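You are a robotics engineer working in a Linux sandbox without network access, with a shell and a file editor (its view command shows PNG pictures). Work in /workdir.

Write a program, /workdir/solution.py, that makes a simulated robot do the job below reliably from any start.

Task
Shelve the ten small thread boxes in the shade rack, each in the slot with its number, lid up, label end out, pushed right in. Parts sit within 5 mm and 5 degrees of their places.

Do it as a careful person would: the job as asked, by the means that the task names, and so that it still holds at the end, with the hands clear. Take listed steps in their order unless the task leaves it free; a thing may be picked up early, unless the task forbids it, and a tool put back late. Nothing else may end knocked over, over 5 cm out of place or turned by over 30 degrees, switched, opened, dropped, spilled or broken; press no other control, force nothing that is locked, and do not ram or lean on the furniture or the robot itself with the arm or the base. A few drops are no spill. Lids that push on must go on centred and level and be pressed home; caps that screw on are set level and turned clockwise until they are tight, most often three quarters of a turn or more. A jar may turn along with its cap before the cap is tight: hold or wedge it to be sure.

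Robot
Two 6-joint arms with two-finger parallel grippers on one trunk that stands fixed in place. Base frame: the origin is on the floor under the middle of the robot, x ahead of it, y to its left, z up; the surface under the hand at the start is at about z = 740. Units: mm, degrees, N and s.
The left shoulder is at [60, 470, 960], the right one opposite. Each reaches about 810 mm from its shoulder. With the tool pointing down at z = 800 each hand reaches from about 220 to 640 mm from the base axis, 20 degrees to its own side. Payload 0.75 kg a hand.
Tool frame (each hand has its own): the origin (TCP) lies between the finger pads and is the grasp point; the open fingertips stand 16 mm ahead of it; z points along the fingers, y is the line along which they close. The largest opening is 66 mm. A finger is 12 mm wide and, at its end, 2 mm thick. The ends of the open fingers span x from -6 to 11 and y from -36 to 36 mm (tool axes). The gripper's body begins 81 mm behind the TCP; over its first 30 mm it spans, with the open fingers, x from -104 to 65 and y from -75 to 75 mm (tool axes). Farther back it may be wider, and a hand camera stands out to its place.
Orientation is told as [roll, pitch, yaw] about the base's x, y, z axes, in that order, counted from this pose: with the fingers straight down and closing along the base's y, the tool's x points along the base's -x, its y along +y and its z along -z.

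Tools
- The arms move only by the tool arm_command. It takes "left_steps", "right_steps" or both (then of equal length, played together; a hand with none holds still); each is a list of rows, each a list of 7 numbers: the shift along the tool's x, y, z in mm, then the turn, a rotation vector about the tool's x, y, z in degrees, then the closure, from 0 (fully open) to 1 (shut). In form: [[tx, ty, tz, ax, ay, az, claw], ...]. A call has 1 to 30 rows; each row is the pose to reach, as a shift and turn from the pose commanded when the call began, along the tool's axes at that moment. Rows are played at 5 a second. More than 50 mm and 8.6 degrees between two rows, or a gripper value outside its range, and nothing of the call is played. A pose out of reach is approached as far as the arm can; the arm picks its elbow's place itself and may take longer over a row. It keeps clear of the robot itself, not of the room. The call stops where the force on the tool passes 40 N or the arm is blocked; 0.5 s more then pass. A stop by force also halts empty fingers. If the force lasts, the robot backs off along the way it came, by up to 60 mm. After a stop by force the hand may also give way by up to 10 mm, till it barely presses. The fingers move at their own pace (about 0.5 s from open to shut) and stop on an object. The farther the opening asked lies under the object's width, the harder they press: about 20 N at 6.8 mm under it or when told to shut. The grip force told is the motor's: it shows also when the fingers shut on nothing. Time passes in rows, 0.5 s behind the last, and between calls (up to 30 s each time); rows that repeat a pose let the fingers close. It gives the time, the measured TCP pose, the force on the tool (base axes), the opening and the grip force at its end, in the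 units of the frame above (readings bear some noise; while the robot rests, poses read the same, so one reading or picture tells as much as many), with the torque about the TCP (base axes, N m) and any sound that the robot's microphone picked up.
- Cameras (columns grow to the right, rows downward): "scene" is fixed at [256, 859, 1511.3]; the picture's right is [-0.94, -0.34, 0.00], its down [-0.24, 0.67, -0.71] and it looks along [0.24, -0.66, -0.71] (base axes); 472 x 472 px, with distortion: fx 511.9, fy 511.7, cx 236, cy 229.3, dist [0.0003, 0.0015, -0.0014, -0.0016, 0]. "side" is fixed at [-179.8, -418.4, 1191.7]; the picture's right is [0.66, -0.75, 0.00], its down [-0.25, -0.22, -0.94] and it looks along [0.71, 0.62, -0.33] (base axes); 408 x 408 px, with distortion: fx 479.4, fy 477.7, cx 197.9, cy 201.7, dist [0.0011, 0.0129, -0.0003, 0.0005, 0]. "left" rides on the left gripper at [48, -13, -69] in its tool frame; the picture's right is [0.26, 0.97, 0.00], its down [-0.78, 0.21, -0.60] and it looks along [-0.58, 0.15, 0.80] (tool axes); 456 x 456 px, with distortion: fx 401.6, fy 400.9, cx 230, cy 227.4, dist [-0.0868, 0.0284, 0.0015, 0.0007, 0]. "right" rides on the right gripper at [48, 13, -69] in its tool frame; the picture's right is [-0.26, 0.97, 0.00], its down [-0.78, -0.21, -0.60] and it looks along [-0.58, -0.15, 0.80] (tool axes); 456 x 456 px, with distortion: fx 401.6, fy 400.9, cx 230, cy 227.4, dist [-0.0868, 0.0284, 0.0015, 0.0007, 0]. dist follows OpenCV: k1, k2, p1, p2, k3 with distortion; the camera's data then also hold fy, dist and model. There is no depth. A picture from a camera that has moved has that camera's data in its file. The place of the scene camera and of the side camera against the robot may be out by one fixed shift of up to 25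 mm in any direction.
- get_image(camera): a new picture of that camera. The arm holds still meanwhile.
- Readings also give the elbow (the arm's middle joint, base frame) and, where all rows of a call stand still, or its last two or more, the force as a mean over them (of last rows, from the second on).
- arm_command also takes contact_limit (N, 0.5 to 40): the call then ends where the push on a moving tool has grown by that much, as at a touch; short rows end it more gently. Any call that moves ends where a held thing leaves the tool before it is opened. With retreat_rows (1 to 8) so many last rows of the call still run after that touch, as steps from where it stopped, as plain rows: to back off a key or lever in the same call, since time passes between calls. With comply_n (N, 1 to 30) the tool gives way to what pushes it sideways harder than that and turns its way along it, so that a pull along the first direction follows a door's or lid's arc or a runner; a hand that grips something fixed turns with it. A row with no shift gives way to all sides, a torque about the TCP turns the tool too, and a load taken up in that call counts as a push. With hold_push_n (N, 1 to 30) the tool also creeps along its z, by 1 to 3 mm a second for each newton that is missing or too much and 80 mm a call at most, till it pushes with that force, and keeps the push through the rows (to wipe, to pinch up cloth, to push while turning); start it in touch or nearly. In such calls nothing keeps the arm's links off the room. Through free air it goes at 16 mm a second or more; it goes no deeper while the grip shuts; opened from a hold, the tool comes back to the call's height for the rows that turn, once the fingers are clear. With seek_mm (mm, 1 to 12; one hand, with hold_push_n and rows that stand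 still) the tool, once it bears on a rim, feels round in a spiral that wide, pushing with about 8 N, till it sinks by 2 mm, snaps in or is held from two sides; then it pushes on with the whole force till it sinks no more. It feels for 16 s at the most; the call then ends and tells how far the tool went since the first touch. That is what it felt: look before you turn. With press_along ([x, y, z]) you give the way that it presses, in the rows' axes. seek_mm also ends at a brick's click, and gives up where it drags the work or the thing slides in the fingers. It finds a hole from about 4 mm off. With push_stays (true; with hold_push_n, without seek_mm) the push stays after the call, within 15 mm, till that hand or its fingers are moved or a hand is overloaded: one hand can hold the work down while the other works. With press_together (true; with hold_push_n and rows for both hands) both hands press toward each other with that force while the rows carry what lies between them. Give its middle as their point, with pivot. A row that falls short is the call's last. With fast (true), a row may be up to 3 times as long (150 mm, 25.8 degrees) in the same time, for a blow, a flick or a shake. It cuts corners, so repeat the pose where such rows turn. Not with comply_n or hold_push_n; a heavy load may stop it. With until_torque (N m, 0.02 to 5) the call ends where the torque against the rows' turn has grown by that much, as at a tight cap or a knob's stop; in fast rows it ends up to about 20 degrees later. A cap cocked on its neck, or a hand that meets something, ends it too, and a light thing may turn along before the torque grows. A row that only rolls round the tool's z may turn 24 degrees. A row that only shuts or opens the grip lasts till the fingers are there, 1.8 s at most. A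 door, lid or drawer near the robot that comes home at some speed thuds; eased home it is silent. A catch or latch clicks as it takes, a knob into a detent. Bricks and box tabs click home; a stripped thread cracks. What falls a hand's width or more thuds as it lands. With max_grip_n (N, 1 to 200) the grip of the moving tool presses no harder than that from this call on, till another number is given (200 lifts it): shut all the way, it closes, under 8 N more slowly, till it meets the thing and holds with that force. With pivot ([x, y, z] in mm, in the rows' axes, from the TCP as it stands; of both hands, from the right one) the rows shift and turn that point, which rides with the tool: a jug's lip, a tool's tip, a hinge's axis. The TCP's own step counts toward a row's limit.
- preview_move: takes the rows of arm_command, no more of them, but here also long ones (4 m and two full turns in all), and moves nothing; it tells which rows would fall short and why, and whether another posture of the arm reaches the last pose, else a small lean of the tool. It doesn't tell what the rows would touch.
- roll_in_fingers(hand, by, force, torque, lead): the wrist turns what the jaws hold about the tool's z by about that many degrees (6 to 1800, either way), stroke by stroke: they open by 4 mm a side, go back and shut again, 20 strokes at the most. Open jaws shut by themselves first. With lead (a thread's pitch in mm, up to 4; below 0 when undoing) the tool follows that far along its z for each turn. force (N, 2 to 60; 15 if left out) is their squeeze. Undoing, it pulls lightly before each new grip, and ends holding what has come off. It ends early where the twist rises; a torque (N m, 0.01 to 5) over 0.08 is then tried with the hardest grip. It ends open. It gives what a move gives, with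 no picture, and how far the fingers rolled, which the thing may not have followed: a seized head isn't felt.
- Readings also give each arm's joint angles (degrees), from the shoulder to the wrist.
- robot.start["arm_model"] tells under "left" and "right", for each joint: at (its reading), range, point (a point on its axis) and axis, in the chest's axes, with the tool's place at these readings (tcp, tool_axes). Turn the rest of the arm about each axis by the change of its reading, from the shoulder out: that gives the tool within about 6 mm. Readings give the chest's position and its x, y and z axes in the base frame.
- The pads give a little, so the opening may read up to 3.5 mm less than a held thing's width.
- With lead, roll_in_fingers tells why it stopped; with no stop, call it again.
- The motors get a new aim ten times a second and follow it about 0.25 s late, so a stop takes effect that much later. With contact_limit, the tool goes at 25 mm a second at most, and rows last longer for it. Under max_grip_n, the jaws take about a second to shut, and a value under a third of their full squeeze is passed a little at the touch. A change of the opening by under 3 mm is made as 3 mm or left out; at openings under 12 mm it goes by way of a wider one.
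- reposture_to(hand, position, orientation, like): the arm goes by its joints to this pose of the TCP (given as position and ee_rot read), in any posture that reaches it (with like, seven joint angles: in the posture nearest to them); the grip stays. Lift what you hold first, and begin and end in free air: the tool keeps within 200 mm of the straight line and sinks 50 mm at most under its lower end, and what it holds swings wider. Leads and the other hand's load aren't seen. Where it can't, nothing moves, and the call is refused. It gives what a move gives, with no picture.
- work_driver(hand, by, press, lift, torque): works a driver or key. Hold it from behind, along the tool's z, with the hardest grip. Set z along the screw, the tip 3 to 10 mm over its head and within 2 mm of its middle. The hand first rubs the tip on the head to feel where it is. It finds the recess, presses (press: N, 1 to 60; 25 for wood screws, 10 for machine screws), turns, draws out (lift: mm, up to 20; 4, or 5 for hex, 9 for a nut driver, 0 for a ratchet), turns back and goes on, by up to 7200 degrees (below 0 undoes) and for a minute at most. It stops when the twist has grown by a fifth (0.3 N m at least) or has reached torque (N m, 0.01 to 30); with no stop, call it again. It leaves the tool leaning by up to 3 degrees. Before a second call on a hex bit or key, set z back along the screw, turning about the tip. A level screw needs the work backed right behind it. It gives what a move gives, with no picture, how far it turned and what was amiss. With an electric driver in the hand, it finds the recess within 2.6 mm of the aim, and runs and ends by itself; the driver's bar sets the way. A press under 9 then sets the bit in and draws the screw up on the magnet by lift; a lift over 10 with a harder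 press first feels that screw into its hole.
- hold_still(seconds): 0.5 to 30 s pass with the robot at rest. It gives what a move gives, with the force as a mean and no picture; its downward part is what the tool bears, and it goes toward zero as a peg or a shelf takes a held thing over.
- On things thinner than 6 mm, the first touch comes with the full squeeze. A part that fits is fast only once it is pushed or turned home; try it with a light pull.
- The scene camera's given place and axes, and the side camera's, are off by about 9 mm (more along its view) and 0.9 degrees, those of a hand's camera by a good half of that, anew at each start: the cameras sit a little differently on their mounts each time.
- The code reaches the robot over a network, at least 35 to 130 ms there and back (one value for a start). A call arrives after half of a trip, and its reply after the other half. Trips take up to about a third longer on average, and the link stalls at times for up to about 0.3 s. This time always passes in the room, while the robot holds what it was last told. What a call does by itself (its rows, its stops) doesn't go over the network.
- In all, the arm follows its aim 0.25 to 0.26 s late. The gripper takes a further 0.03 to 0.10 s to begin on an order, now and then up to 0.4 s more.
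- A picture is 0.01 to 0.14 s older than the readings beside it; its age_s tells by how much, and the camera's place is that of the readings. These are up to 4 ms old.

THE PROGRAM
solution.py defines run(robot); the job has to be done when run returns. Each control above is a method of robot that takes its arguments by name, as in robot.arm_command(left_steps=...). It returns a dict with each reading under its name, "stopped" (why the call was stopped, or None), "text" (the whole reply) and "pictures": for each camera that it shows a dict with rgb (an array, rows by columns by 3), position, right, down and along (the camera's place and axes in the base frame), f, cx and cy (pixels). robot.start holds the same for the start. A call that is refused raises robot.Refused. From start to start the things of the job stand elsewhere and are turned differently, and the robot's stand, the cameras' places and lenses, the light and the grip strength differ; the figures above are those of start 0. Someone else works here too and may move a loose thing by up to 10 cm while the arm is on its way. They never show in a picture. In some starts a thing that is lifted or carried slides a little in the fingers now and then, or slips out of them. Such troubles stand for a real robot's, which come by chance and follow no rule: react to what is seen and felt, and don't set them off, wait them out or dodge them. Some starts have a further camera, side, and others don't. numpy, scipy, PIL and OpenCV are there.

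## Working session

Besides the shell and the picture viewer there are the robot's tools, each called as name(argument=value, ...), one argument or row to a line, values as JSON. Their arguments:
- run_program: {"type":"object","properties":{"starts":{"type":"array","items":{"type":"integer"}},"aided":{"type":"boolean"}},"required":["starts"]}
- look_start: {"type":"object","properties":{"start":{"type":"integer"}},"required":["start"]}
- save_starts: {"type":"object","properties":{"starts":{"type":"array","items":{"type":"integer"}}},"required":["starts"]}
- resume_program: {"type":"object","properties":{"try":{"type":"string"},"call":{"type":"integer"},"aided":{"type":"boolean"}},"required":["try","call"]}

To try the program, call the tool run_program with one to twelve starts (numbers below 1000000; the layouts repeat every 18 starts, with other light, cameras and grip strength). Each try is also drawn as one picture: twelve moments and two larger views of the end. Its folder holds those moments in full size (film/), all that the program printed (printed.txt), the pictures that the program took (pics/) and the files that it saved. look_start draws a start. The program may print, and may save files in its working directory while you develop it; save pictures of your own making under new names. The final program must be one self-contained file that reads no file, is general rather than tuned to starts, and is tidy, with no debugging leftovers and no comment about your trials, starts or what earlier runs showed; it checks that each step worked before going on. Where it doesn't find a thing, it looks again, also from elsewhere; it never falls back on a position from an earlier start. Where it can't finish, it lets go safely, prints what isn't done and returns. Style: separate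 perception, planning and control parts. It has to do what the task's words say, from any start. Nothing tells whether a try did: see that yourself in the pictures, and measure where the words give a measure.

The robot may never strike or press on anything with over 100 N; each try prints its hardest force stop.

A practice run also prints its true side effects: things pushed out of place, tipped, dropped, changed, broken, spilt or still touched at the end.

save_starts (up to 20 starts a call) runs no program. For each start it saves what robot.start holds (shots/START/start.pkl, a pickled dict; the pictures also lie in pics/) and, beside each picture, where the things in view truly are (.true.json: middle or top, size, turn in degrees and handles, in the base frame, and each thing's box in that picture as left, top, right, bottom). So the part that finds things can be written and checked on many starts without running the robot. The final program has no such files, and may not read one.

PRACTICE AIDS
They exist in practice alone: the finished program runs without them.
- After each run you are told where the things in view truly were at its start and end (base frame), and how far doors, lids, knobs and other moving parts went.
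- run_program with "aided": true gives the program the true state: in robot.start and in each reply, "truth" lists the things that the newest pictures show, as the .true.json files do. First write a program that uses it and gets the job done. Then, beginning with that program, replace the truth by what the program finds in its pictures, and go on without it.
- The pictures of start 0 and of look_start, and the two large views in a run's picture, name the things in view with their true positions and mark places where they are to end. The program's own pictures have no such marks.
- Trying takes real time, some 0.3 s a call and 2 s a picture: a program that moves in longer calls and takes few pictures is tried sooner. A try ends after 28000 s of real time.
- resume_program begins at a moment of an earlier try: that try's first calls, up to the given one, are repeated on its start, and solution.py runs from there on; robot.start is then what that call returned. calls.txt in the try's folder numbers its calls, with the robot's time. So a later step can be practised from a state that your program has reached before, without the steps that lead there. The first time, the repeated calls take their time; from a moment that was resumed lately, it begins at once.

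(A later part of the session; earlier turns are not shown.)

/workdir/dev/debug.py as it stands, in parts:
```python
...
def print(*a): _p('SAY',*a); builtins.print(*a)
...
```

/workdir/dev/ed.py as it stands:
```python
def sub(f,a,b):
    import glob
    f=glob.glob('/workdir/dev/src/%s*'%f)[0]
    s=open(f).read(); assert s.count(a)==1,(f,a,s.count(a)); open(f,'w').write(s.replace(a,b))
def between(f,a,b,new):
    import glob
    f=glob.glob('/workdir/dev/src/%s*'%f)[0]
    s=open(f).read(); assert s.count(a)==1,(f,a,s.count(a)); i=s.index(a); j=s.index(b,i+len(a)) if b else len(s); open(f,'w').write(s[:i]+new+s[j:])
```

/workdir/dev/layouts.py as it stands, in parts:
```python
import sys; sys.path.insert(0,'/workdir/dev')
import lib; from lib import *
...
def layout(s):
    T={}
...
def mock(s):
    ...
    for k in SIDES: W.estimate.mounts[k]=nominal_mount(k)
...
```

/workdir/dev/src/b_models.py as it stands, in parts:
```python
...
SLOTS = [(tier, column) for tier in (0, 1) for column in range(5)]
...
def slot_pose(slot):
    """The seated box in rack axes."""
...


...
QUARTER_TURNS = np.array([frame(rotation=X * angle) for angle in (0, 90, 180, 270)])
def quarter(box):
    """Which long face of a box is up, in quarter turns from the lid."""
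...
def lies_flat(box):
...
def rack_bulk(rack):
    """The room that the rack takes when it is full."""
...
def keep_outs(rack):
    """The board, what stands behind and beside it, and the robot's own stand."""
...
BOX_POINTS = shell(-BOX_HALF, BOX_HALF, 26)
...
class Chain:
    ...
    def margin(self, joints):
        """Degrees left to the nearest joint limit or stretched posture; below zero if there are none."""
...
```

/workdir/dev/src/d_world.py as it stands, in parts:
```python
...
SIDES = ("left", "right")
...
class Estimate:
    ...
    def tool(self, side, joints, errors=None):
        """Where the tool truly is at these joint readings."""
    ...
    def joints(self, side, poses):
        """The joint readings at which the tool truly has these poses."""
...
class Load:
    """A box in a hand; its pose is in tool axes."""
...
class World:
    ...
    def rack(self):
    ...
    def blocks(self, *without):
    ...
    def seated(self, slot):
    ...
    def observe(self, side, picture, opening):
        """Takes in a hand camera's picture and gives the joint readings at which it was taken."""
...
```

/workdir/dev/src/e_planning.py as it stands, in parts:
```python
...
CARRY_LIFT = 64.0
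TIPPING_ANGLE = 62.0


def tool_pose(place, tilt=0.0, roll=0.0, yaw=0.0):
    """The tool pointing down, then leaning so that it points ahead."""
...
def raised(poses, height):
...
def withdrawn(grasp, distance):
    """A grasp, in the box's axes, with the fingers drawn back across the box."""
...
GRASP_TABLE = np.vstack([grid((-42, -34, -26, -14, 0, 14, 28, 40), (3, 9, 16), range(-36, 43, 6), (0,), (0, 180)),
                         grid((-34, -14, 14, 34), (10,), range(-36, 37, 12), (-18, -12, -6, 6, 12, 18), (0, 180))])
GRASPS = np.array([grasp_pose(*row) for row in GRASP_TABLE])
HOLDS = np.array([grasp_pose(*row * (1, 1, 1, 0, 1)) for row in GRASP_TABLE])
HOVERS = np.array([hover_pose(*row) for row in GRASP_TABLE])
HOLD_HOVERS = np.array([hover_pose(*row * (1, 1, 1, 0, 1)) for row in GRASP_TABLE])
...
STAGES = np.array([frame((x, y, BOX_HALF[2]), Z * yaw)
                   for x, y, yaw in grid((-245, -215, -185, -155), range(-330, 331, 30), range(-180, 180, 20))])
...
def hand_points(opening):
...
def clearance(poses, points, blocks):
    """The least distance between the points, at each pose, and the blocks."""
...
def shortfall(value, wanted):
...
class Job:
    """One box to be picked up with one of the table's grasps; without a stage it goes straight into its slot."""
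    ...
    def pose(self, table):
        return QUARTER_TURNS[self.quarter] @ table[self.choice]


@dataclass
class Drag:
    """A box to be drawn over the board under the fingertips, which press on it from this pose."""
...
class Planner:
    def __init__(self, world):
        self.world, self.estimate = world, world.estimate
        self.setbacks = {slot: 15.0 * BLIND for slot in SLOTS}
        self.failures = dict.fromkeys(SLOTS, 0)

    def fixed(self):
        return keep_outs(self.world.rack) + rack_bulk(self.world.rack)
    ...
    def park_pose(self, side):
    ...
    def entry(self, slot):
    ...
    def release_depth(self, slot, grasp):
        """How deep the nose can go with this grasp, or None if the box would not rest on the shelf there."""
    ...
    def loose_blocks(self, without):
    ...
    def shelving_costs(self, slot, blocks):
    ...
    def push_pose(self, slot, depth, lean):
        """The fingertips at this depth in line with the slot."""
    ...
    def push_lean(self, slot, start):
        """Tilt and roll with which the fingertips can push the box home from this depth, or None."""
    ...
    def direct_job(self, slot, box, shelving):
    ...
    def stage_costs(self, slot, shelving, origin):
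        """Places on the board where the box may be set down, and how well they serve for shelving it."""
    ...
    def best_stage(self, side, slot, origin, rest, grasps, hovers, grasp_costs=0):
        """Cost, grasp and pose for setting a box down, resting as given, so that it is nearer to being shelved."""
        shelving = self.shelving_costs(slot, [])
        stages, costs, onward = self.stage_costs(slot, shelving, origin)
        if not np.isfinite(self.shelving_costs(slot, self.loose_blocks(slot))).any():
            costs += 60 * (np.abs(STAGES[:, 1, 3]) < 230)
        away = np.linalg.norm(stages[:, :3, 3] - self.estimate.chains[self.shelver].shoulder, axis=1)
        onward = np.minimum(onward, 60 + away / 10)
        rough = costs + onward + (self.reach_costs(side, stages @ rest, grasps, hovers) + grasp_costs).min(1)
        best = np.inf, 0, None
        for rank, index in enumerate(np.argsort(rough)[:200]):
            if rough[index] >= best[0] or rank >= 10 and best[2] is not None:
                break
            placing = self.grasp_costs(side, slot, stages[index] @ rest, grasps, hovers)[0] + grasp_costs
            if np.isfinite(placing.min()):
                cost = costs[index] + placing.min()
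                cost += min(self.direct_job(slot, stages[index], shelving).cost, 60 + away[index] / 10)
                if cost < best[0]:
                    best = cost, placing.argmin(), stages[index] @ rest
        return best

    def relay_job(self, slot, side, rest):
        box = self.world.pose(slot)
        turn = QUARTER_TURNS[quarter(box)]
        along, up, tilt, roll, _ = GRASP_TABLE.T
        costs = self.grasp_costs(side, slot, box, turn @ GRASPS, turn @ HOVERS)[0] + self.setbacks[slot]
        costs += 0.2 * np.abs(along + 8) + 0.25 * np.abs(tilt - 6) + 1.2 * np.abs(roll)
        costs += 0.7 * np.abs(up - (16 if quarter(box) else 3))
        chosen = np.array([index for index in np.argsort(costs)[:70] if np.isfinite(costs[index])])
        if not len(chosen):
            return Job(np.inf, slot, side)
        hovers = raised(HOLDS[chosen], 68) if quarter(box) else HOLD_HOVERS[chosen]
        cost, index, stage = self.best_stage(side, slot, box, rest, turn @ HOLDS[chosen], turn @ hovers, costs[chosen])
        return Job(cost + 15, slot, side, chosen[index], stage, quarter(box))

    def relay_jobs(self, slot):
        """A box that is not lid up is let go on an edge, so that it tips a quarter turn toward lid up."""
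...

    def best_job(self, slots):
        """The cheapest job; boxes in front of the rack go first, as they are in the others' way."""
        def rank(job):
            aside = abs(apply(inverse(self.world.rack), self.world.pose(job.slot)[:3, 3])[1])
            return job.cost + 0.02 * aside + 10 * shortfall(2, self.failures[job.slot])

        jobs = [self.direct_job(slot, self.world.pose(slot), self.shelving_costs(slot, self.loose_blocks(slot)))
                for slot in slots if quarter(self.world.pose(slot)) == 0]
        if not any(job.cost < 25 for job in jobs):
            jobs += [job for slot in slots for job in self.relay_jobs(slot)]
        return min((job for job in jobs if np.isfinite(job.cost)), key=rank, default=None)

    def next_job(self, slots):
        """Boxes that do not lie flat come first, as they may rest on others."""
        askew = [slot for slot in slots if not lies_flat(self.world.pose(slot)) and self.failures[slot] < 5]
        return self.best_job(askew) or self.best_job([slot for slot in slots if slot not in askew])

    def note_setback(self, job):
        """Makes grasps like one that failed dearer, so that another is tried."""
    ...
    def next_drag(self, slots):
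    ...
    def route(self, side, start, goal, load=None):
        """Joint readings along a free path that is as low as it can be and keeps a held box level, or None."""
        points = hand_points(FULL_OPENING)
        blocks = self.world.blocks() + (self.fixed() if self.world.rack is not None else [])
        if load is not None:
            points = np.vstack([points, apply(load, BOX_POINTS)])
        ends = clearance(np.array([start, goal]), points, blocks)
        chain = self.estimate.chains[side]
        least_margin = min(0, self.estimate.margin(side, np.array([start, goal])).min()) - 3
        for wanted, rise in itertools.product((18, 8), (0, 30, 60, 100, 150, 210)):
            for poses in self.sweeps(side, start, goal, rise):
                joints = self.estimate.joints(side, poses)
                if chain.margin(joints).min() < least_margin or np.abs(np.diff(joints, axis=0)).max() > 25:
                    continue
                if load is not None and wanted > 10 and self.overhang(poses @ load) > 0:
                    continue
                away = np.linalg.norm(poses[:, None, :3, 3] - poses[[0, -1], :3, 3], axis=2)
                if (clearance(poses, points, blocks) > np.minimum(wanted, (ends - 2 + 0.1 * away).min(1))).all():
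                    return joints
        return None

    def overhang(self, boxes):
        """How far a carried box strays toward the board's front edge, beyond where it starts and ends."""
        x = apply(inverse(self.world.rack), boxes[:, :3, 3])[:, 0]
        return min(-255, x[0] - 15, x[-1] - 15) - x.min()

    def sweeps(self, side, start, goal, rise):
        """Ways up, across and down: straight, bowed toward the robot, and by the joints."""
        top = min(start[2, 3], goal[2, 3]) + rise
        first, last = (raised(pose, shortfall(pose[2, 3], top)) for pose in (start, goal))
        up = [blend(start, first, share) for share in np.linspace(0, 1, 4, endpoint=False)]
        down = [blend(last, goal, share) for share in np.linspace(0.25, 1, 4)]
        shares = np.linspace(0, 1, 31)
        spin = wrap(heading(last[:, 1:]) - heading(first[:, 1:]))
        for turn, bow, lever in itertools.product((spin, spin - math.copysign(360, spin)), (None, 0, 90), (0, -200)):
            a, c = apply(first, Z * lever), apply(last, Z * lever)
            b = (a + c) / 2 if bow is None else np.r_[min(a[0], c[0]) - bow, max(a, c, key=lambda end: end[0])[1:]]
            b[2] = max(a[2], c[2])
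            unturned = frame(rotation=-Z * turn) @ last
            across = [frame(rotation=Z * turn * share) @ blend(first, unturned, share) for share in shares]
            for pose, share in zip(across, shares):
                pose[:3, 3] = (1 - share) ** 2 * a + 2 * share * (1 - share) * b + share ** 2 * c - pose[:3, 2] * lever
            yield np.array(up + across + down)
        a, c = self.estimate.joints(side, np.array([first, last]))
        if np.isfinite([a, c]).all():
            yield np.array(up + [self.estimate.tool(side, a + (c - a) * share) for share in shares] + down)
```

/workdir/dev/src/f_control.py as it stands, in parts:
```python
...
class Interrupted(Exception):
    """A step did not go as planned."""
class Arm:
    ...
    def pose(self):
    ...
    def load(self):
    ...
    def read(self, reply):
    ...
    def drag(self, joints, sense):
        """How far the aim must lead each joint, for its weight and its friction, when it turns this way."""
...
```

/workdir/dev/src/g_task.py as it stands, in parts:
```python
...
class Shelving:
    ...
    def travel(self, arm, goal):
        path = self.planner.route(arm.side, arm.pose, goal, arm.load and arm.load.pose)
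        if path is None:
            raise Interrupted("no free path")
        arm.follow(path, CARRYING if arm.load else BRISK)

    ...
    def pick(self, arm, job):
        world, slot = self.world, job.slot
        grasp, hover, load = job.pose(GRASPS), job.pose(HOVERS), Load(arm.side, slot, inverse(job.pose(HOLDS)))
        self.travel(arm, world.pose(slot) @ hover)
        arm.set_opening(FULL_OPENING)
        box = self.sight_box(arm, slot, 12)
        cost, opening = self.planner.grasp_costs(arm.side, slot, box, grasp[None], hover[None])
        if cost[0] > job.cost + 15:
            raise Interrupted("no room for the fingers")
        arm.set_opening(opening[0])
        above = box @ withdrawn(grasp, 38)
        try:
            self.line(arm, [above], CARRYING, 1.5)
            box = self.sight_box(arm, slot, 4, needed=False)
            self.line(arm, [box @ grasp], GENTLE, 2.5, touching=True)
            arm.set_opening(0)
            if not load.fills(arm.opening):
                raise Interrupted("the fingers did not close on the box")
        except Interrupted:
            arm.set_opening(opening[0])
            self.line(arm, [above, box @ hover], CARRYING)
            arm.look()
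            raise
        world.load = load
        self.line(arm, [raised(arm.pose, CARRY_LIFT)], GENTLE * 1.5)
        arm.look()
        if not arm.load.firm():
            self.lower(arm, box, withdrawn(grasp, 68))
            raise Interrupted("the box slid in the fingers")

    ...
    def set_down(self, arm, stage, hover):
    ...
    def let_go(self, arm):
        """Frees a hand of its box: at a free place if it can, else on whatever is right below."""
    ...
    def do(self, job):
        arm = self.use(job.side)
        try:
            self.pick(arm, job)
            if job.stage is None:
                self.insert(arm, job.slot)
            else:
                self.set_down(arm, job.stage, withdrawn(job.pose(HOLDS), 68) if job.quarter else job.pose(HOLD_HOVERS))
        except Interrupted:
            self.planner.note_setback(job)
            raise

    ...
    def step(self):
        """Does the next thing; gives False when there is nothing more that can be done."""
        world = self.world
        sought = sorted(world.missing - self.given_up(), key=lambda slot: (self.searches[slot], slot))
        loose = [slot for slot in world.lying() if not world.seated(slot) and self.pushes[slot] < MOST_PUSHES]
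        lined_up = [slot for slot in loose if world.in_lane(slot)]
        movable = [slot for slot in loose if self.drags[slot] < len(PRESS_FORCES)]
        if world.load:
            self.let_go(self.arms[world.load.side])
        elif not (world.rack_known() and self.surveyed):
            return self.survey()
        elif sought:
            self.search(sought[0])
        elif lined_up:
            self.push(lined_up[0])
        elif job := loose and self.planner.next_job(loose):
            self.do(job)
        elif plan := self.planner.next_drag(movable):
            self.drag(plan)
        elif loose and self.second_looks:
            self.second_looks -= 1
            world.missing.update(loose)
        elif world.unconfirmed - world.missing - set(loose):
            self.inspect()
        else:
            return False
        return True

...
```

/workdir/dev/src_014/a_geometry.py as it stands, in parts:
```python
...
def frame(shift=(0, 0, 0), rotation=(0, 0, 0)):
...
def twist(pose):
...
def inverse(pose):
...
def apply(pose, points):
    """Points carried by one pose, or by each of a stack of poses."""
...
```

```bash
cd /workdir/dev; grep -v "  mv" ../runs/017_start8/log.txt | tail -40 | cut -c1-260; cat lib.py | head -60
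```

```text
[63 142] RUB 4.0 [[9.5, 1.7, 11.7]] time_s: 141.8
[65 145] SEARCH (1, 3)
[68 152] look 19 l rack:0.99/462 00:0.98/121 04:0.97/98 13:1.00/108 dtool [0.1 0.  0.3]   
[68 152] DRAG ('left', (0, 2), '0', array([  5.9,   2.1,  38.4,   1.7, -10. ,  19.9]), array([-40.,   0.,   0.]), array([-193.6,  266.8,   21.1,    0. ,    0.1,   -0. ]))
[70 157] look 20 l 02:1.00/70 04:0.98/192 11:0.98/95 dtool [0.7 0.3 0. ]   
[74 167] RUB 4.0 [[14.7, -1.0, 11.6]] time_s: 167.0
[76 170] SEARCH (0, 2)
[79 175] look 21 l rack:0.98/89 00:0.98/129 02:1.00/102 04:0.95/192 11:0.92/183 dtool [-0.1 -0.8  0.6]   
[79 175] DRAG ('left', (0, 0), '4', array([ 19.8,   3.3,  39.6,  17.6, -14. ,  98.8]), array([-47. ,  16.9,   0. ]), array([ 23.3, 181.8,  21. ,   0.8,   0.4, 179.9]))
[81 185] look 22 l 00:1.00/85 dtool [0.6 0.  0.3]   
[85 195] RUB 4.0 [[15.7, -4.2, 9.0]] time_s: 195.1
[87 198] SEARCH (0, 0)
[90 204] look 23 l rack:0.97/179 00:1.00/109 04:0.97/136 dtool [-0.2 -0.2  0.1]   
[90 204] DO ('left', (0, 0), '140', array([-42.,  16.,  36.,   0., 180.]), 0, array([ 521.3,  337.8,  767.2,   -1.2,   -0.6, -179.9]), array([376.6,  52.7, 100.3]))
[92 212] look 24 l 00:1.00/113 04:1.00/98 dtool [ 0.8  0.8 -0.5]   
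[95 215] look 25 l 00:0.99/107 04:1.00/52 dtool [-0.4 -0.   0.1]   
[99 228] look 26 l 00:0.99/111 04:0.99/93 dtool [ 0.2 -0.3  0. ] held [  44.2   -0.    16.1  -55.2    0.4 -171.3] True  
[102 240] look 27 l 00:1.00/111 rack:1.00/60 14:1.00/41 dtool [ 0.2  1.  -0.5] held [  44.3    0.    16.1  -55.3    0.4 -171.2] True  
[107 249] look 28 l rack:1.00/73 00:0.99/114 01:0.94/129 03:0.95/93 10:0.83/92 dtool [ 0.2 -0.7 -0.3]   
[107 249] DRAG ('right', (1, 2), '5', array([-20.4,  -0.1,  39.9,  20.6, -25.5,  78.2]), array([-47.4, -15.9,   0. ]), array([  18.2, -178.5,   21.4,   -0.1,    0.6,   -1.7]))
[110 262] look 29 r rack:0.96/73 12:1.00/59 dtool [-0.6  0.2 -0.1]   
[114 273] RUB 4.0 [[18.0, 10.6, 8.1]] time_s: 273.1
[116 276] SEARCH (1, 2)
[119 282] look 30 r rack:1.00/161 01:0.98/124 12:0.98/169 dtool [ 0.4 -0.   0. ]   
[119 282] DRAG ('right', (1, 2), '2', array([  0.2,   3.2,  39.8,  13.5, -17.1,  79.2]), array([-50.,   1.,   0.]), array([ -14.8, -187.8,   21.5,    0.1,    0.6,   -1.4]))
[121 288] look 31 r rack:0.72/186 12:1.00/70 dtool [-0.   0.  -0.1]   
[126 300] RUB 6.0 [[19.0, 10.4, 10.3]] time_s: 300.0
[128 303] SEARCH (1, 2)
[131 310] look 32 r rack:1.00/189 00:1.00/48 10:1.00/71 12:0.99/169 dtool [0.2 0.1 0. ]   
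[131 310] DO ('left', (1, 2), '22', array([-42.,   9.,  24.,   0.,   0.]), 0, array([487. , -40.4, 767.5,   0.1,   0.6,  -1.7]), None)
[134 322] look 33 l rack:1.00/77 12:0.99/136 dtool [0.4 0.2 0.2]   
[137 325] look 34 l rack:1.00/28 12:0.96/141 dtool [-0.2 -0.2 -0.1]   
[143 333] look 35 l 12:0.99/152 rack:1.00/45 dtool [-0.1 -0.1 -0. ] held [-42.6   0.1   8.9  -0.3 -23.6  -0.5] True  
[143 333] SAY Trying again: no free path.
[143 333] PUT_LOAD_ASIDE 
[143 333] SAY The box was not set down as planned: no place to put the box.
[143 333] PUT_LOAD_ASIDE 
[143 333] SAY The box was not set down as planned: no place to put the box.
[148 346] look 36 l rack:1.00/64 12:0.99/118 dtool [ 0.1 -0.  -0.2]   
[148 346] FINISH (array([531.1, 142.9, 746. ,  -0. ,  -0. ,   0.2]), [-165.1, -51.7, -230.3, -199.9, -9.9, -205.1, -199.7, -55.3, -237.1, -250.7], {'left': array([-0.6, -0. ,  0.5,  2.6,  0. , -0.7,  0.1, -0.1,  0.1, -0.5,  0. ,  1.5, -0.4, -0.5,  1. , -0.1,  
import glob,os,pickle,json,sys
from scipy.optimize import least_squares,linear_sum_assignment
_d=os.path.dirname(os.path.abspath(__file__))
for _f in sorted(glob.glob(_d+'/src/*.py')): exec(compile(open(_f).read(),_f,'exec'))
import types
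_m=sys.modules['sol']=types.ModuleType('sol')
for _k,_v in list(globals().items()):
    if isinstance(_v,type) and _v.__module__==__name__: _v.__module__='sol'; setattr(_m,_k,_v)
np.set_printoptions(suppress=True,linewidth=200,precision=2)
R0=np.diag([-1.,1,-1])
def toolpose(r,side):
    M=frame(r[side+'_position']); M[:3,:3]=Rotation.from_euler('xyz',r[side+'_ee_rot'],degrees=True).as_matrix()@R0; return M
def canvas(v,s=1.5,g=.65):
    return cv2.resize((255*(v.rgb[...,::-1]/255)**g).astype(np.uint8),None,fx=s,fy=s,interpolation=cv2.INTER_CUBIC)
def draw(im,v,fit,E):
    s=im.shape[0]/v.rgb.shape[0]; uv=v.pixels(apply(fit.pose,E[:,:3]))
    for p,e,f in zip(uv,fit.expected,fit.found):
        if e: cv2.circle(im,tuple(np.round(((p+.5)*s-.5)*8).astype(int).tolist()),10,(0,255,0) if f else (0,0,255),-1,cv2.LINE_AA,3)
    return im
def mont(ims,nc,out):
    ims=list(ims)
    while len(ims)%nc: ims.append(ims[0]*0)
    cv2.imwrite(out,np.vstack([np.hstack(ims[i:i+nc]) for i in range(0,len(ims),nc)]))
def nominal_mount(side):
    s=1 if side=='left' else -1
    d=pickle.load(open('/workdir/shots/0/start.pkl','rb')); M=inverse(toolpose(d,side))@View(d['pictures'][side]).told; M[:3,3]=[48,-13*s,-69]; return M
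```

```bash
cd /workdir/dev; export OMP_NUM_THREADS=1 OPENBLAS_NUM_THREADS=1; cat > rt1.py <<'E'
from lib import *
snap,side,pic,op,tr=pickle.load(open('../runs/017_start8/looks/035.pkl','rb'))
W=pickle.loads(snap); pic['rgb']=cv2.imdecode(pic['png'],1); q=W.observe(side,pic,op); P=Planner(W)
start=W.estimate.tool(side,q); L=W.load; goal=P.entry(L.slot)@inverse(L.pose)
print(q,W.estimate.joints(side,goal),W.estimate.margin(side,np.array([start,goal])))
print(twist(inverse(W.rack)@start@L.pose),twist(inverse(W.rack)@goal@L.pose))
points=np.vstack([hand_points(66),apply(L.pose,BOX_POINTS)]); blocks=W.blocks()+P.fixed()
ends=clearance(np.array([start,goal]),points,blocks); print(ends)
ch=W.estimate.chains[side]
for rise in (0,30,60,100,150,210):
    for poses in P.sweeps(side,start,goal,rise):
        j=W.estimate.joints(side,poses); c=clearance(poses,points,blocks)
        print(rise,'margin %.0f jump %.0f clear %.0f at %d'%(ch.margin(j).min(),np.abs(np.diff(j,axis=0)).max(),c.min(),c.argmin()), 'over %.0f'%P.overhang(poses@L.pose))
E
python rt1.py | head -90
```

```text
[-58.14  62.    32.7   17.54  72.6  -60.32] [-54.97  15.78 105.09  23.81  47.47 -70.56] [ 5.   37.47]
[ -44.11 -182.62   82.14    0.14    0.61   -1.29] [-124.9   -0.   139.4   -0.    -0.     0. ]
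[11.85 16.  ]
0 margin 5 jump 5 clear -41 at 13 over -130
0 margin 5 jump 5 clear -41 at 13 over -130
0 margin 5 jump 3 clear -13 at 16 over -130
0 margin 5 jump 2 clear -13 at 15 over -130
0 margin 5 jump 5 clear 2 at 11 over -99
0 margin 5 jump 5 clear 2 at 11 over -98
0 margin -99 jump nan clear -5 at 13 over -84
0 margin -4 jump 349 clear -7 at 16 over 73
0 margin -99 jump nan clear 6 at 13 over -63
0 margin -8 jump 349 clear -9 at 15 over 94
0 margin -99 jump nan clear 12 at 0 over -18
0 margin -4 jump 349 clear -12 at 14 over 139
0 margin 5 jump 2 clear -49 at 17 over -130
30 margin 3 jump 6 clear -41 at 13 over -130
30 margin 3 jump 6 clear -41 at 13 over -130
30 margin 3 jump 3 clear -13 at 16 over -130
30 margin 3 jump 3 clear -13 at 15 over -130
30 margin 3 jump 6 clear 2 at 11 over -99
30 margin 3 jump 6 clear 2 at 11 over -98
30 margin -99 jump nan clear 2 at 13 over -84
30 margin -4 jump 349 clear 4 at 16 over 73
30 margin -99 jump nan clear 12 at 0 over -63
30 margin -8 jump 349 clear 3 at 15 over 94
30 margin -99 jump nan clear 12 at 0 over -18
30 margin -4 jump 349 clear 2 at 14 over 139
30 margin 3 jump 3 clear -35 at 15 over -130
60 margin -6 jump 10 clear -29 at 11 over -130
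60 margin -6 jump 10 clear -29 at 11 over -130
60 margin -6 jump 5 clear -13 at 16 over -130
60 margin -6 jump 5 clear -13 at 15 over -130
60 margin -6 jump 9 clear 2 at 11 over -99
60 margin -6 jump 9 clear 2 at 11 over -98
60 margin -99 jump nan clear 9 at 32 over -84
60 margin -6 jump 349 clear 12 at 33 over 73
60 margin -99 jump nan clear 12 at 0 over -63
60 margin -8 jump 349 clear 12 at 0 over 94
60 margin -99 jump nan clear 12 at 0 over -18
60 margin -6 jump 349 clear 12 at 0 over 139
60 margin -6 jump 5 clear -17 at 28 over -130
100 margin -99 jump nan clear 11 at 6 over -130
100 margin -99 jump nan clear 11 at 6 over -130
100 margin -99 jump nan clear 11 at 12 over -130
100 margin -99 jump nan clear 11 at 12 over -130
100 margin -99 jump nan clear 11 at 11 over -99
100 margin -99 jump nan clear 11 at 11 over -98
100 margin -99 jump nan clear 12 at 0 over -84
100 margin -99 jump nan clear 12 at 0 over 73
100 margin -99 jump nan clear 12 at 0 over -63
100 margin -99 jump nan clear 12 at 0 over 94
100 margin -99 jump nan clear 12 at 0 over -18
100 margin -99 jump nan clear 12 at 0 over 139
150 margin -99 jump nan clear 12 at 0 over -130
150 margin -99 jump nan clear 12 at 0 over -130
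150 margin -99 jump nan clear 12 at 0 over -130
150 margin -99 jump nan clear 12 at 0 over -130
150 margin -99 jump nan clear 12 at 0 over -99
150 margin -99 jump nan clear 12 at 0 over -98
150 margin -99 jump nan clear 12 at 0 over -84
150 margin -99 jump nan clear 12 at 0 over 73
150 margin -99 jump nan clear 12 at 0 over -63
150 margin -99 jump nan clear 12 at 0 over 94
150 margin -99 jump nan clear 12 at 0 over -18
150 margin -99 jump nan clear 12 at 0 over 139
210 margin -99 jump nan clear 12 at 0 over -130
210 margin -99 jump nan clear 12 at 0 over -130
210 margin -99 jump nan clear 12 at 0 over -130
210 margin -99 jump nan clear 12 at 0 over -130
210 margin -99 jump nan clear 12 at 0 over -99
210 margin -99 jump nan clear 12 at 0 over -98
210 margin -99 jump nan clear 12 at 0 over -84
210 margin -99 jump nan clear 12 at 0 over 73
210 margin -99 jump nan clear 12 at 0 over -63
210 margin -99 jump nan clear 12 at 0 over 94
210 margin -99 jump nan clear 12 at 0 over -18
210 margin -99 jump nan clear 12 at 0 over 139
```

```bash
cd /workdir/dev; export OMP_NUM_THREADS=1 OPENBLAS_NUM_THREADS=1; cat > mv3.py <<'E'
# whole job, ideal execution, one box moved
from layouts import *
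import time
def sim(W,P):
    o=[]; at={k:P.park_pose(k) for k in SIDES}; drags=dict.fromkeys(SLOTS,0)
    def go(side,g,load=None):
        r=P.route(side,at[side],g,load)
        if r is None: return False
        at[side]=g; return True
    for it in range(40):
        todo=[k for k in SLOTS if not W.seated(k)]
        if not todo: return True,it,o
        j=P.next_job(todo)
        if j is None:
            d=P.next_drag([k for k in todo if drags[k]<4])
            if d is None: o.append('STUCK %s'%[(k,twist(inverse(W.rack)@W.pose(k))[[0,1,5]].round()) for k in todo]); return False,it,o
            drags[d.slot]+=1; other=SIDES[d.side=='left']; go(other,P.park_pose(other))
            o.append('drag%s%d%d%s'%(d.side[0],*d.slot,d.shift[:2].round()))
            if not go(d.side,raised(d.press,50)): o.append('NOROUTE'); continue
            W.estimate.poses[d.slot]=frame(d.shift)@W.pose(d.slot); at[d.side]=frame(d.shift)@at[d.side]; continue
        u=GRASP_TABLE[j.choice]
        if j.cost>60: o.append('%s%d%d%s:%.0f'%(j.side[0],*j.slot,'' if j.stage is None else 'R',j.cost))
        other=SIDES[j.side=='left']; go(other,P.park_pose(other))
        b=W.pose(j.slot); G=GRASPS[j.choice]
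        if not go(j.side,b@HOVERS[j.choice]): o.append('NOHOVER%d%d'%j.slot); P.note_setback(j); continue
        at[j.side]=raised(b@G,CARRY_LIFT); G=HOLDS[j.choice]; W.load=Load(j.side,j.slot,inverse(G))
        if not go(j.side,P.entry(j.slot)@G if j.stage is None else raised(j.stage@G,CARRY_LIFT),inverse(G)):
            o.append('NOCARRY%s%d%d%s'%(j.side[0],*j.slot,twist(inverse(W.rack)@b)[[0,1,5]].round())); P.note_setback(j); W.load=None; continue
        W.load=None
        if j.stage is None:
            W.estimate.poses[j.slot]=W.rack@slot_pose(j.slot)
            l=P.push_lean(j.slot,P.release_depth(j.slot,G)-136)
            if l is None: o.append('NOPUSH'); l=(36,0)
            at[j.side]=raised(P.push_pose(j.slot,-95,l),25)
        else:
            W.estimate.poses[j.slot]=j.stage; at[j.side]=j.stage@HOLD_HOVERS[j.choice]
    return False,it,o+['LOOP']
def moved(W,rng,k):
    for _ in range(200):
        a,r=rng.uniform(0,2*np.pi),rng.uniform(50,100); p=frame((r*np.cos(a),r*np.sin(a),0))@W.pose(k); c=apply(inverse(W.rack),p[:3,3])
        if abs(c[0])<285 and abs(c[1])<375 and clearance(p[None],BOX_POINTS,W.blocks(k)+rack_bulk(W.rack)+keep_outs(W.rack)[1:2])[0]>6: return p
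if __name__=='__main__':
    seeds=eval(sys.argv[1])
    for n in seeds:
        s=n%18; rng=np.random.default_rng(n); W=mock(s); P=Planner(W); k=SLOTS[rng.integers(10)]; p=moved(W,rng,k)
        if p is None: continue
        W.estimate.poses[k]=p; t=time.time(); ok,it,o=sim(W,P)
        print(n,s,'OK' if ok else 'FAIL',it,W.rack[:2,3],k,twist(inverse(W.rack)@p)[[0,1,5]].round(),'%.0fs'%(time.time()-t),*o,flush=True)
E
ls ../shots | tr '\n' ' '; (timeout 500 python mv3.py "range(0,400,2)" > /tmp/m0.txt &); timeout 500 python mv3.py "range(1,400,2)" > /tmp/m1.txt; cat /tmp/m0.txt /tmp/m1.txt | cut -c1-220
```

```text
0 1 10 11 12 13 14 15 16 17 2 3 4 5 6 7 8 9 0 0 OK 13 [584. 190.] (1, 3) [-219.  162.  -65.] 24s
2 2 OK 13 [584. 190.] (1, 3) [-177.  176.    7.] 24s
4 4 OK 14 [584. 290.] (1, 2) [ -94. -257.  -93.] 27s
6 6 OK 13 [584. 240.] (0, 4) [ 16. 357.  16.] 22s
8 8 OK 15 [534. 140.] (1, 2) [  32. -210.   -1.] 33s r12R:68
10 10 OK 12 [584. 240.] (1, 2) [  18. -228.   -1.] 24s
12 12 OK 16 [584. 140.] (1, 1) [-185.  346.   -5.] 47s
14 14 OK 15 [584. 190.] (0, 1) [  18. -353.    1.] 36s r12R:67
16 16 OK 15 [534. 240.] (1, 0) [-244. -244.    0.] 44s
18 0 OK 13 [584. 190.] (1, 3) [-226.   47.  -65.] 25s
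20 2 OK 13 [584. 190.] (1, 3) [-195.  156.    7.] 23s
22 4 OK 16 [584. 290.] (1, 2) [  37. -228.  -93.] 28s dragl12[-80. -41.]
24 6 OK 13 [584. 240.] (0, 3) [-267. -352. -179.] 21s
26 8 OK 15 [534. 140.] (1, 3) [-201.  167. -115.] 40s
28 10 OK 12 [584. 240.] (1, 1) [-269.  339.    1.] 19s
30 12 OK 17 [584. 140.] (0, 1) [ -50. -284. -160.] 57s
1 1 OK 11 [584. 290.] (0, 4) [ 31. 305.  84.] 16s
3 3 OK 14 [634. 240.] (1, 3) [-280.   83.  -95.] 28s
5 5 OK 14 [534. 240.] (1, 1) [-139.  364.    1.] 31s
```

```bash
cd /workdir/dev; export OMP_NUM_THREADS=1 OPENBLAS_NUM_THREADS=1; sed -i "s/^def sim(W,P):/class L(list):\n    def append(s,x):\n        list.append(s,x)\n        if os.environ.get('V'): print('   ',x,flush=True)\ndef sim(W,P):/; s/    o=\[\]; at=/    o=L(); at=/" mv3.py; V=1 timeout 200 python mv3.py "[7]"
```

```text
(no output)
```

```bash
cd /workdir/dev; export OMP_NUM_THREADS=1 OPENBLAS_NUM_THREADS=1; ps aux | grep mv3 | head; V=1 timeout 60 python -X faulthandler -c "
import faulthandler,sys; faulthandler.dump_traceback_later(40)
sys.argv=['mv3.py','[7]']; exec(open('mv3.py').read())" 2>&1 | tail -20; cat /tmp/m1.txt
```

```text
agent     7482  0.0  0.0   4320  2660 ?        S    11:00   0:00 grep mv3
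Timeout (0:00:40)!
Thread 0x00007fe4b66f2780 (most recent call first):
  File "/workdir/dev/src/e_planning.py", line 65 in clearance
  File "/workdir/dev/src/e_planning.py", line 190 in shelving_cost
  File "/workdir/dev/src/e_planning.py", line 205 in shelving_costs
  File "/workdir/dev/src/e_planning.py", line 300 in best_job
  File "/workdir/dev/src/e_planning.py", line 309 in next_job
  File "<string>", line 17 in sim
  File "<string>", line 51 in <module>
  File "<string>", line 3 in <module>
1 1 OK 11 [584. 290.] (0, 4) [ 31. 305.  84.] 16s
3 3 OK 14 [634. 240.] (1, 3) [-280.   83.  -95.] 28s
5 5 OK 14 [534. 240.] (1, 1) [-139.  364.    1.] 31s
```

```bash
cd /workdir/dev; export OMP_NUM_THREADS=1 OPENBLAS_NUM_THREADS=1; sed -i "s/        if j.cost>60: o.append/        if os.environ.get('V'): print(it,j.side,j.slot,'%.0f'%j.cost,u,twist(inverse(W.rack)@W.pose(j.slot))[[0,1,5]].round(),None if j.stage is None else twist(inverse(W.rack)@j.stage)[[0,1,5]].round(),flush=True)\n        if j.cost>60: o.append/" mv3.py; V=1 timeout 120 python mv3.py "[7]"
```

```text
0 left (1, 3) 3 [-34.   3.   6.   0.   0.] [-229.  149.  177.] None
1 left (1, 1) 10 [-34.  16.  12.   0.   0.] [-189.  349.    1.] None
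2 left (1, 0) 12 [-34.   3.  24.   0.   0.] [-194. -267.    0.] None
3 left (0, 2) 19 [-14.   3.   6.   0.   0.] [-194.  267.    0.] [-185.  270.   40.]
4 left (0, 2) 18 [-14.   3.   6.   0.   0.] [-185.  270.   40.] [-185.  270.   40.]
5 left (0, 2) 18 [-14.   3.   6.   0.   0.] [-185.  270.   40.] [-185.  270.   40.]
6 left (0, 2) 18 [-14.   3.   6.   0.   0.] [-185.  270.   40.] [-185.  270.   40.]
7 left (0, 2) 18 [-14.   3.   6.   0.   0.] [-185.  270.   40.] [-185.  270.   40.]
8 left (0, 2) 18 [-14.   3.   6.   0.   0.] [-185.  270.   40.] [-185.  270.   40.]
9 left (0, 2) 18 [-14.   3.   6.   0.   0.] [-185.  270.   40.] [-185.  270.   40.]
10 left (0, 2) 18 [-14.   3.   6.   0.   0.] [-185.  270.   40.] [-185.  270.   40.]
11 left (0, 2) 18 [-14.   3.   6.   0.   0.] [-185.  270.   40.] [-185.  270.   40.]
12 left (0, 2) 18 [-14.   3.   6.   0.   0.] [-185.  270.   40.] [-185.  270.   40.]
13 left (0, 2) 18 [-14.   3.   6.   0.   0.] [-185.  270.   40.] [-185.  270.   40.]
```

```bash
cd /workdir/dev; export OMP_NUM_THREADS=1 OPENBLAS_NUM_THREADS=1; cp -r src src_017; python - <<'E'
from ed import *
sub('e','TIPPING_ANGLE = 62.0\n','TIPPING_ANGLE = 62.0\nFORECOURT = 230.0\nMOST_RELAYS = 8\n')
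sub('e','''        self.failures = dict.fromkeys(SLOTS, 0)
''','''        self.failures = dict.fromkeys(SLOTS, 0)
        self.relays = dict.fromkeys(SLOTS, 0)
''')
sub('e','''        shelving = self.shelving_costs(slot, [])
        stages, costs, onward = self.stage_costs(slot, shelving, origin)
        if not np.isfinite(self.shelving_costs(slot, self.loose_blocks(slot))).any():
            costs += 60 * (np.abs(STAGES[:, 1, 3]) < 230)
''','''        shelving = self.shelving_costs(slot, self.loose_blocks(slot))
        barred = np.isinf(shelving).all()
        if barred:
            shelving = self.shelving_costs(slot, [])
        stages, costs, onward = self.stage_costs(slot, shelving, origin)
        costs += barred * (200 + 60 * (np.abs(STAGES[:, 1, 3]) < FORECOURT))
''')
sub('e','return Job(cost + 15, slot, side, chosen[index], stage, quarter(box))','return Job(cost + 15 + 6 * self.relays[slot], slot, side, chosen[index], stage, quarter(box))')
between('e','    def best_job(self, slots):','    def next_job','''    def aside(self, slot):
        return abs(apply(inverse(self.world.rack), self.world.pose(slot)[:3, 3])[1])

    def worth_relaying(self, slot, shelving):
        """A box whose way into its slot is barred stays where it is, unless it may be in the way itself."""
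        in_the_way = self.aside(slot) < FORECOURT or not lies_flat(self.world.pose(slot))
        return self.relays[slot] < MOST_RELAYS and (np.isfinite(shelving).any() or in_the_way)

    def best_job(self, slots):
        """The cheapest job; boxes in front of the rack go first, as they are in the others' way."""
        def rank(job):
            return job.cost + 0.02 * self.aside(job.slot) + 10 * shortfall(2, self.failures[job.slot])

        shelving = {slot: self.shelving_costs(slot, self.loose_blocks(slot)) for slot in slots}
        jobs = [self.direct_job(slot, self.world.pose(slot), shelving[slot])
                for slot in slots if quarter(self.world.pose(slot)) == 0]
        if not any(job.cost < 25 for job in jobs):
            jobs += [job for slot in slots if self.worth_relaying(slot, shelving[slot]) for job in self.relay_jobs(slot)]
        return min((job for job in jobs if np.isfinite(job.cost)), key=rank, default=None)

''')
sub('e','''        return QUARTER_TURNS[self.quarter] @ table[self.choice]
''','''        return QUARTER_TURNS[self.quarter] @ table[self.choice]

    def load(self):
        return Load(self.side, self.slot, inverse(self.pose(HOLDS)))
''')
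sub('e','''        blocks = self.world.blocks() + (self.fixed() if self.world.rack is not None else [])
        if load is not None:
            points = np.vstack([points, apply(load, BOX_POINTS)])
''','''        blocks = self.world.blocks(load and load.slot) + (self.fixed() if self.world.rack is not None else [])
        if load:
            points = np.vstack([points, apply(load.pose, BOX_POINTS)])
''')
sub('e','if load is not None and wanted > 10 and self.overhang(poses @ load) > 0:','if load and wanted > 10 and self.overhang(poses @ load.pose) > 0:')
sub('e','''    def overhang(self, boxes):''','''    def can_carry(self, job):
        lifted = raised(self.world.pose(job.slot) @ job.pose(GRASPS), CARRY_LIFT)
        goal = self.entry(job.slot) if job.stage is None else raised(job.stage, CARRY_LIFT)
        return self.route(job.side, lifted, goal @ job.pose(HOLDS), job.load()) is not None

    def overhang(self, boxes):''')
sub('e','''        for turn, bow, lever in itertools.product((spin, spin - math.copysign(360, spin)), (None, 0, 90), (0, -200)):
''','''        turns = spin, spin - math.copysign(360, spin)
        for turn, bow, lever in itertools.product(turns, (None, 0, 90, 170), (0, -200)):
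''')
sub('g','arm.pose, goal, arm.load and arm.load.pose)','arm.pose, goal, arm.load)')
sub('g','grasp, hover, load = job.pose(GRASPS), job.pose(HOVERS), Load(arm.side, slot, inverse(job.pose(HOLDS)))','grasp, hover, load = job.pose(GRASPS), job.pose(HOVERS), job.load()')
sub('g','''        try:
            self.pick(arm, job)
''','''        try:
            if not self.planner.can_carry(job):
                raise Interrupted("no free path for the box")
            self.pick(arm, job)
''')
sub('g','''                self.set_down(arm, job.stage, withdrawn(job.pose(HOLDS), 68) if job.quarter else job.pose(HOLD_HOVERS))
''','''                self.set_down(arm, job.stage, withdrawn(job.pose(HOLDS), 68) if job.quarter else job.pose(HOLD_HOVERS))
                self.planner.relays[job.slot] += 1
''')
sub('g','''        if world.load:
            self.let_go(''','''        stubborn = [slot for slot in movable if self.planner.failures[slot] >= 5 * (self.drags[slot] + 1)]
        if world.load:
            self.let_go(''')
sub('g','''        elif job := loose and''','''        elif plan := self.planner.next_drag(stubborn):
            self.drag(plan)
        elif job := loose and''')
E
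python - <<'E'
s=open('/workdir/dev/mv3.py').read()
s=s.replace("j=P.next_job(todo)\n        if j is None:\n            d=P.next_drag([k for k in todo if drags[k]<4])","d=P.next_drag([k for k in todo if drags[k]<4 and P.failures[k]>=5*(drags[k]+1)]); j=None if d else P.next_job(todo)\n        if j is None:\n            d=d or P.next_drag([k for k in todo if drags[k]<4])")
s=s.replace("G,inverse(G)):","G,W.load):").replace("CARRY_LIFT),inverse(G)):","CARRY_LIFT),W.load):")
s=s.replace("W.estimate.poses[j.slot]=j.stage;","W.estimate.poses[j.slot]=j.stage; P.relays[j.slot]+=1;")
open('/workdir/dev/mv3.py','w').write(s)
E
grep -n "W.load" mv3.py; V=1 timeout 220 python mv3.py "[7]"; sed -i 's/P.sweeps(side/P.sweeps(side/' rt1.py; python rt1.py | awk '$3>-3 && $7>8'
```

```text
31:        at[j.side]=raised(b@G,CARRY_LIFT); G=HOLDS[j.choice]; W.load=Load(j.side,j.slot,inverse(G))
32:        if not go(j.side,P.entry(j.slot)@G if j.stage is None else raised(j.stage@G,CARRY_LIFT),W.load):
33:            o.append('NOCARRY%s%d%d%s'%(j.side[0],*j.slot,twist(inverse(W.rack)@b)[[0,1,5]].round())); P.note_setback(j); W.load=None; continue
34:        W.load=None
0 left (1, 3) 3 [-34.   3.   6.   0.   0.] [-229.  149.  177.] None
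1 left (1, 1) 10 [-34.  16.  12.   0.   0.] [-189.  349.    1.] None
2 left (1, 0) 12 [-34.   3.  24.   0.   0.] [-194. -267.    0.] None
3 left (1, 2) 29 [-42.  16.  36.   0.   0.] [ -34. -205.   -1.] None
4 left (0, 0) 32 [-34.   3.  12.   0. 180.] [-34. 205. 179.] [-185.  120. -180.]
5 left (0, 0) 2 [-26.   3.  12.   0.   0.] [-185.  120. -180.] None
6 left (1, 4) 40 [-14.  10.   0.  12.   0.] [-120.  -34.  -84.] [-185.  -30.  -80.]
7 left (1, 4) 2 [-34.   3.  12.   0.   0.] [-185.  -30.  -80.] None
8 left (0, 2) 2 [-26.   3.   6.   0.   0.] [-194.  267.    0.] None
9 left (0, 4) 2 [-26.   3.  12.   0.   0.] [-18. 315. 126.] None
10 right (0, 3) 21 [-14.   3.   6.   0.   0.] [-189. -349. -179.] [-215. -270.  -80.]
11 left (0, 3) 2 [-26.   3.  12.   0.   0.] [-215. -270.  -80.] None
12 right (0, 1) 25 [-26.   3.   6.   0.   0.] [ -34. -290.    1.] [-155. -210.  -20.]
13 left (0, 1) 2 [-26.   3.  12.   0.   0.] [-155. -210.  -20.] None
7 7 OK 14 [584. 190.] (1, 4) [-120.  -34.  -84.] 27s
[-58.14  62.    32.7   17.54  72.6  -60.32] [-54.97  15.78 105.09  23.81  47.47 -70.56] [ 5.   37.47]
0 margin 5 jump 7 clear 9 at 8 over -61
0 margin 5 jump 7 clear 9 at 8 over -61
30 margin 3 jump 8 clear 9 at 8 over -61
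30 margin 3 jump 8 clear 9 at 8 over -61
```

```bash
cd /workdir/dev; export OMP_NUM_THREADS=1 OPENBLAS_NUM_THREADS=1; python - <<'E'
s=open('/workdir/dev/mv3.py').read()
s=s.replace("p=moved(W,rng,k)\n","p=moved(W,rng,k) if n<1000 else dropped(W,rng,k)\n")
s=s.replace("if __name__","""def dropped(W,rng,k):
    for o in SLOTS:
        if o!=k and rng.random()<.4: W.estimate.poses[o]=W.rack@slot_pose(o)
    for _ in range(200):
        p=W.rack@frame((rng.uniform(-270,-30),rng.normal(0,150),21),Z*rng.uniform(-180,180))
        if abs(apply(inverse(W.rack),p[:3,3])[1])<370 and clearance(p[None],BOX_POINTS,W.blocks(k)+rack_bulk(W.rack)+keep_outs(W.rack)[1:2])[0]>1: return p
if __name__""")
open('/workdir/dev/mv3.py','w').write(s)
E
nohup python mv3.py "range(20,170)" > /tmp/m0.txt 2>&1 &
nohup python mv3.py "range(1000,1150)" > /tmp/m1.txt 2>&1 &
sleep 570; cat /tmp/m0.txt /tmp/m1.txt | cut -c1-220
```

```text
20 2 OK 13 [584. 190.] (1, 3) [-195.  156.    7.] 26s
21 3 OK 14 [634. 240.] (0, 3) [-169. -369.  168.] 26s
22 4 OK 16 [584. 290.] (1, 2) [  37. -228.  -93.] 29s dragl12[-80. -41.]
23 5 OK 14 [534. 240.] (0, 0) [-121.  206.  179.] 31s
24 6 OK 13 [584. 240.] (0, 3) [-267. -352. -179.] 23s
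25 7 OK 13 [584. 190.] (1, 0) [-228. -230.    0.] 27s
26 8 OK 15 [534. 140.] (1, 3) [-201.  167. -115.] 42s
27 9 OK 11 [584. 290.] (0, 0) [-70. 219. -22.] 11s
28 10 OK 12 [584. 240.] (1, 1) [-269.  339.    1.] 17s
29 11 OK 14 [584. 190.] (1, 4) [-232.  -73.   10.] 30s
30 12 OK 17 [584. 140.] (0, 1) [ -50. -284. -160.] 52s
31 13 OK 13 [584. 240.] (1, 0) [-277. -253.    0.] 20s
32 14 OK 14 [584. 190.] (1, 3) [-273.   50.  149.] 22s r12R:67
33 15 OK 14 [534. 240.] (1, 3) [-281.  145.   -1.] 29s
34 16 OK 15 [534. 240.] (0, 0) [ 15. 180. 179.] 30s dragl00[-84.  32.]
35 17 OK 13 [584. 190.] (0, 1) [  18. -308.    1.] 25s
36 0 OK 13 [584. 190.] (0, 3) [-266. -354. -179.] 23s
37 1 OK 12 [584. 290.] (0, 1) [ -62. -335.    1.] 16s
38 2 OK 13 [584. 190.] (0, 2) [-281.  265. -169.] 24s
39 3 OK 14 [634. 240.] (1, 4) [-259.  -56.   25.] 27s
40 4 OK 15 [584. 290.] (1, 0) [-236. -199.    0.] 33s
1000 10 OK 8 [584. 240.] (0, 2) [-221.    0.   55.] 9s
1001 11 OK 3 [584. 190.] (1, 4) [-209.  177. -104.] 1s
1002 12 OK 7 [584. 140.] (1, 1) [-269. -122. -128.] 7s
1003 13 OK 10 [584. 240.] (0, 2) [-218.  -42.   75.] 13s
1004 14 OK 6 [584. 190.] (1, 2) [-219.  133. -128.] 4s
1005 15 OK 9 [534. 240.] (0, 4) [-155.   87.  -44.] 10s
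1006 16 OK 8 [534. 240.] (1, 0) [-174.   15.   18.] 9s
1007 17 OK 8 [584. 190.] (0, 0) [-125. -126.  121.] 9s
1008 0 OK 6 [584. 190.] (0, 3) [-225. -119.  -29.] 4s
1009 1 OK 6 [584. 290.] (1, 2) [-205.   16.   47.] 6s
1010 2 OK 12 [584. 190.] (1, 1) [-172.   22. -139.] 24s
1011 3 OK 7 [634. 240.] (0, 2) [-125.  -31.   83.] 6s
1012 4 OK 11 [584. 290.] (1, 2) [ -94. -202.  -62.] 17s
1013 5 OK 11 [534. 240.] (0, 1) [-261.  -44.   71.] 20s
1014 6 OK 12 [584. 240.] (1, 0) [-222.   27.  -21.] 20s
1015 7 OK 6 [584. 190.] (1, 0) [-208.    7.  159.] 12s
1016 8 OK 13 [534. 140.] (1, 1) [-185.  -24.   85.] 30s
1017 9 OK 7 [584. 290.] (1, 4) [-197.  -65.  110.] 5s
1018 10 OK 10 [584. 240.] (1, 3) [-171.   91.  -34.] 10s
1019 11 OK 8 [584. 190.] (0, 3) [-243.   88. -141.] 9s
1020 12 OK 12 [584. 140.] (1, 3) [ -60. -360.  139.] 27s
1021 13 OK 7 [584. 240.] (0, 1) [-178.  -32. -120.] 5s
1022 14 OK 11 [584. 190.] (1, 3) [-138.   75.   59.] 15s
1023 15 OK 10 [534. 240.] (0, 2) [-180.   71.  -70.] 16s
1024 16 OK 8 [534. 240.] (1, 0) [-161.   37.  -21.] 10s
1025 17 OK 7 [584. 190.] (1, 2) [-215.  208.   -2.] 5s
1026 0 OK 9 [584. 190.] (1, 1) [-143.  180.  -40.] 9s
1027 1 OK 7 [584. 290.] (1, 1) [-148.  124.    6.] 10s
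1028 2 OK 10 [584. 190.] (1, 0) [-153.   36. -127.] 18s
1029 3 OK 8 [634. 240.] (1, 0) [ -51. -237.  -43.] 9s
1030 4 OK 7 [584. 290.] (0, 3) [-142. -158.  -75.] 7s
1031 5 OK 8 [534. 240.] (1, 3) [-217.  -91.  -77.] 8s
1032 6 OK 8 [584. 240.] (0, 4) [-235. -232.   92.] 10s
1033 7 OK 11 [584. 190.] (1, 0) [-140.  113. -115.] 21s
1034 8 OK 6 [534. 140.] (1, 1) [-39. 333. 138.] 5s
1035 9 OK 9 [584. 290.] (0, 1) [-142.   70.  123.] 11s
1036 10 OK 7 [584. 240.] (0, 3) [-221.  222.  145.] 8s
1037 11 OK 8 [584. 190.] (0, 3) [-165. -117.  151.] 9s
1038 12 OK 10 [584. 140.] (0, 4) [-114.  164. -132.] 20s
1039 13 OK 13 [584. 240.] (1, 0) [-121.  124.  -79.] 21s
1040 14 OK 11 [584. 190.] (0, 3) [-152. -182.  -11.] 14s
1041 15 OK 12 [534. 240.] (1, 3) [-254.  142.  118.] 18s
1042 16 OK 9 [534. 240.] (1, 2) [-214.  -29.  142.] 12s
1043 17 OK 5 [584. 190.] (1, 1) [-221.  115.    2.] 4s
1044 0 OK 11 [584. 190.] (0, 2) [-118.   -4.  107.] 20s
1045 1 OK 7 [584. 290.] (1, 2) [-180.   40.   41.] 10s
1046 2 OK 10 [584. 190.] (0, 0) [-229.   10.   85.] 15s
```

```bash
sleep 578; wc -l /tmp/m0.txt /tmp/m1.txt
```

```text
  46 /tmp/m0.txt
  87 /tmp/m1.txt
 133 total
```

```bash
sleep 578; wc -l /tmp/m0.txt /tmp/m1.txt; cat /tmp/m0.txt /tmp/m1.txt | grep -E "FAIL|NO|drag|Error|R:[0-9]{3}" | cut -c1-260
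```

```text
   67 /tmp/m0.txt
  124 /tmp/m1.txt
  191 total
22 4 OK 16 [584. 290.] (1, 2) [  37. -228.  -93.] 29s dragl12[-80. -41.]
34 16 OK 15 [534. 240.] (0, 0) [ 15. 180. 179.] 30s dragl00[-84.  32.]
67 13 OK 14 [584. 240.] (1, 2) [  29. -184.   -1.] 21s dragr12[-47. -16.]
77 5 OK 15 [534. 240.] (0, 0) [ 26. 195. 179.] 27s dragl00[-47.  18.]
82 10 OK 13 [584. 240.] (1, 2) [  23. -228.   -1.] 19s dragr12[-50.   1.]
85 13 OK 14 [584. 240.] (1, 2) [  26. -188.   -1.] 20s dragr12[-47. -16.]
1085 5 OK 25 [534. 240.] (1, 0) [-109.   65.  -89.] 210s l00R:237 dragl02[50.  3.] dragl02[50.  3.] dragl02[50.  3.] dragl00[47. 17.] r00R:225 dragl00[-38. -32.] dragl00[38. 32.] dragl00[-38. -32.] dragl02[-50.  -3.] dragr01[29. 41.] dragr01[-29. -41.] dragr01
1106 8 OK 16 [534. 140.] (0, 2) [-112.  -54.   88.] 85s dragl04[-43. -26.] dragl04[43. 26.] dragl04[-43. -26.] dragl04[43. 26.] dragl02[-27.  86.]
```

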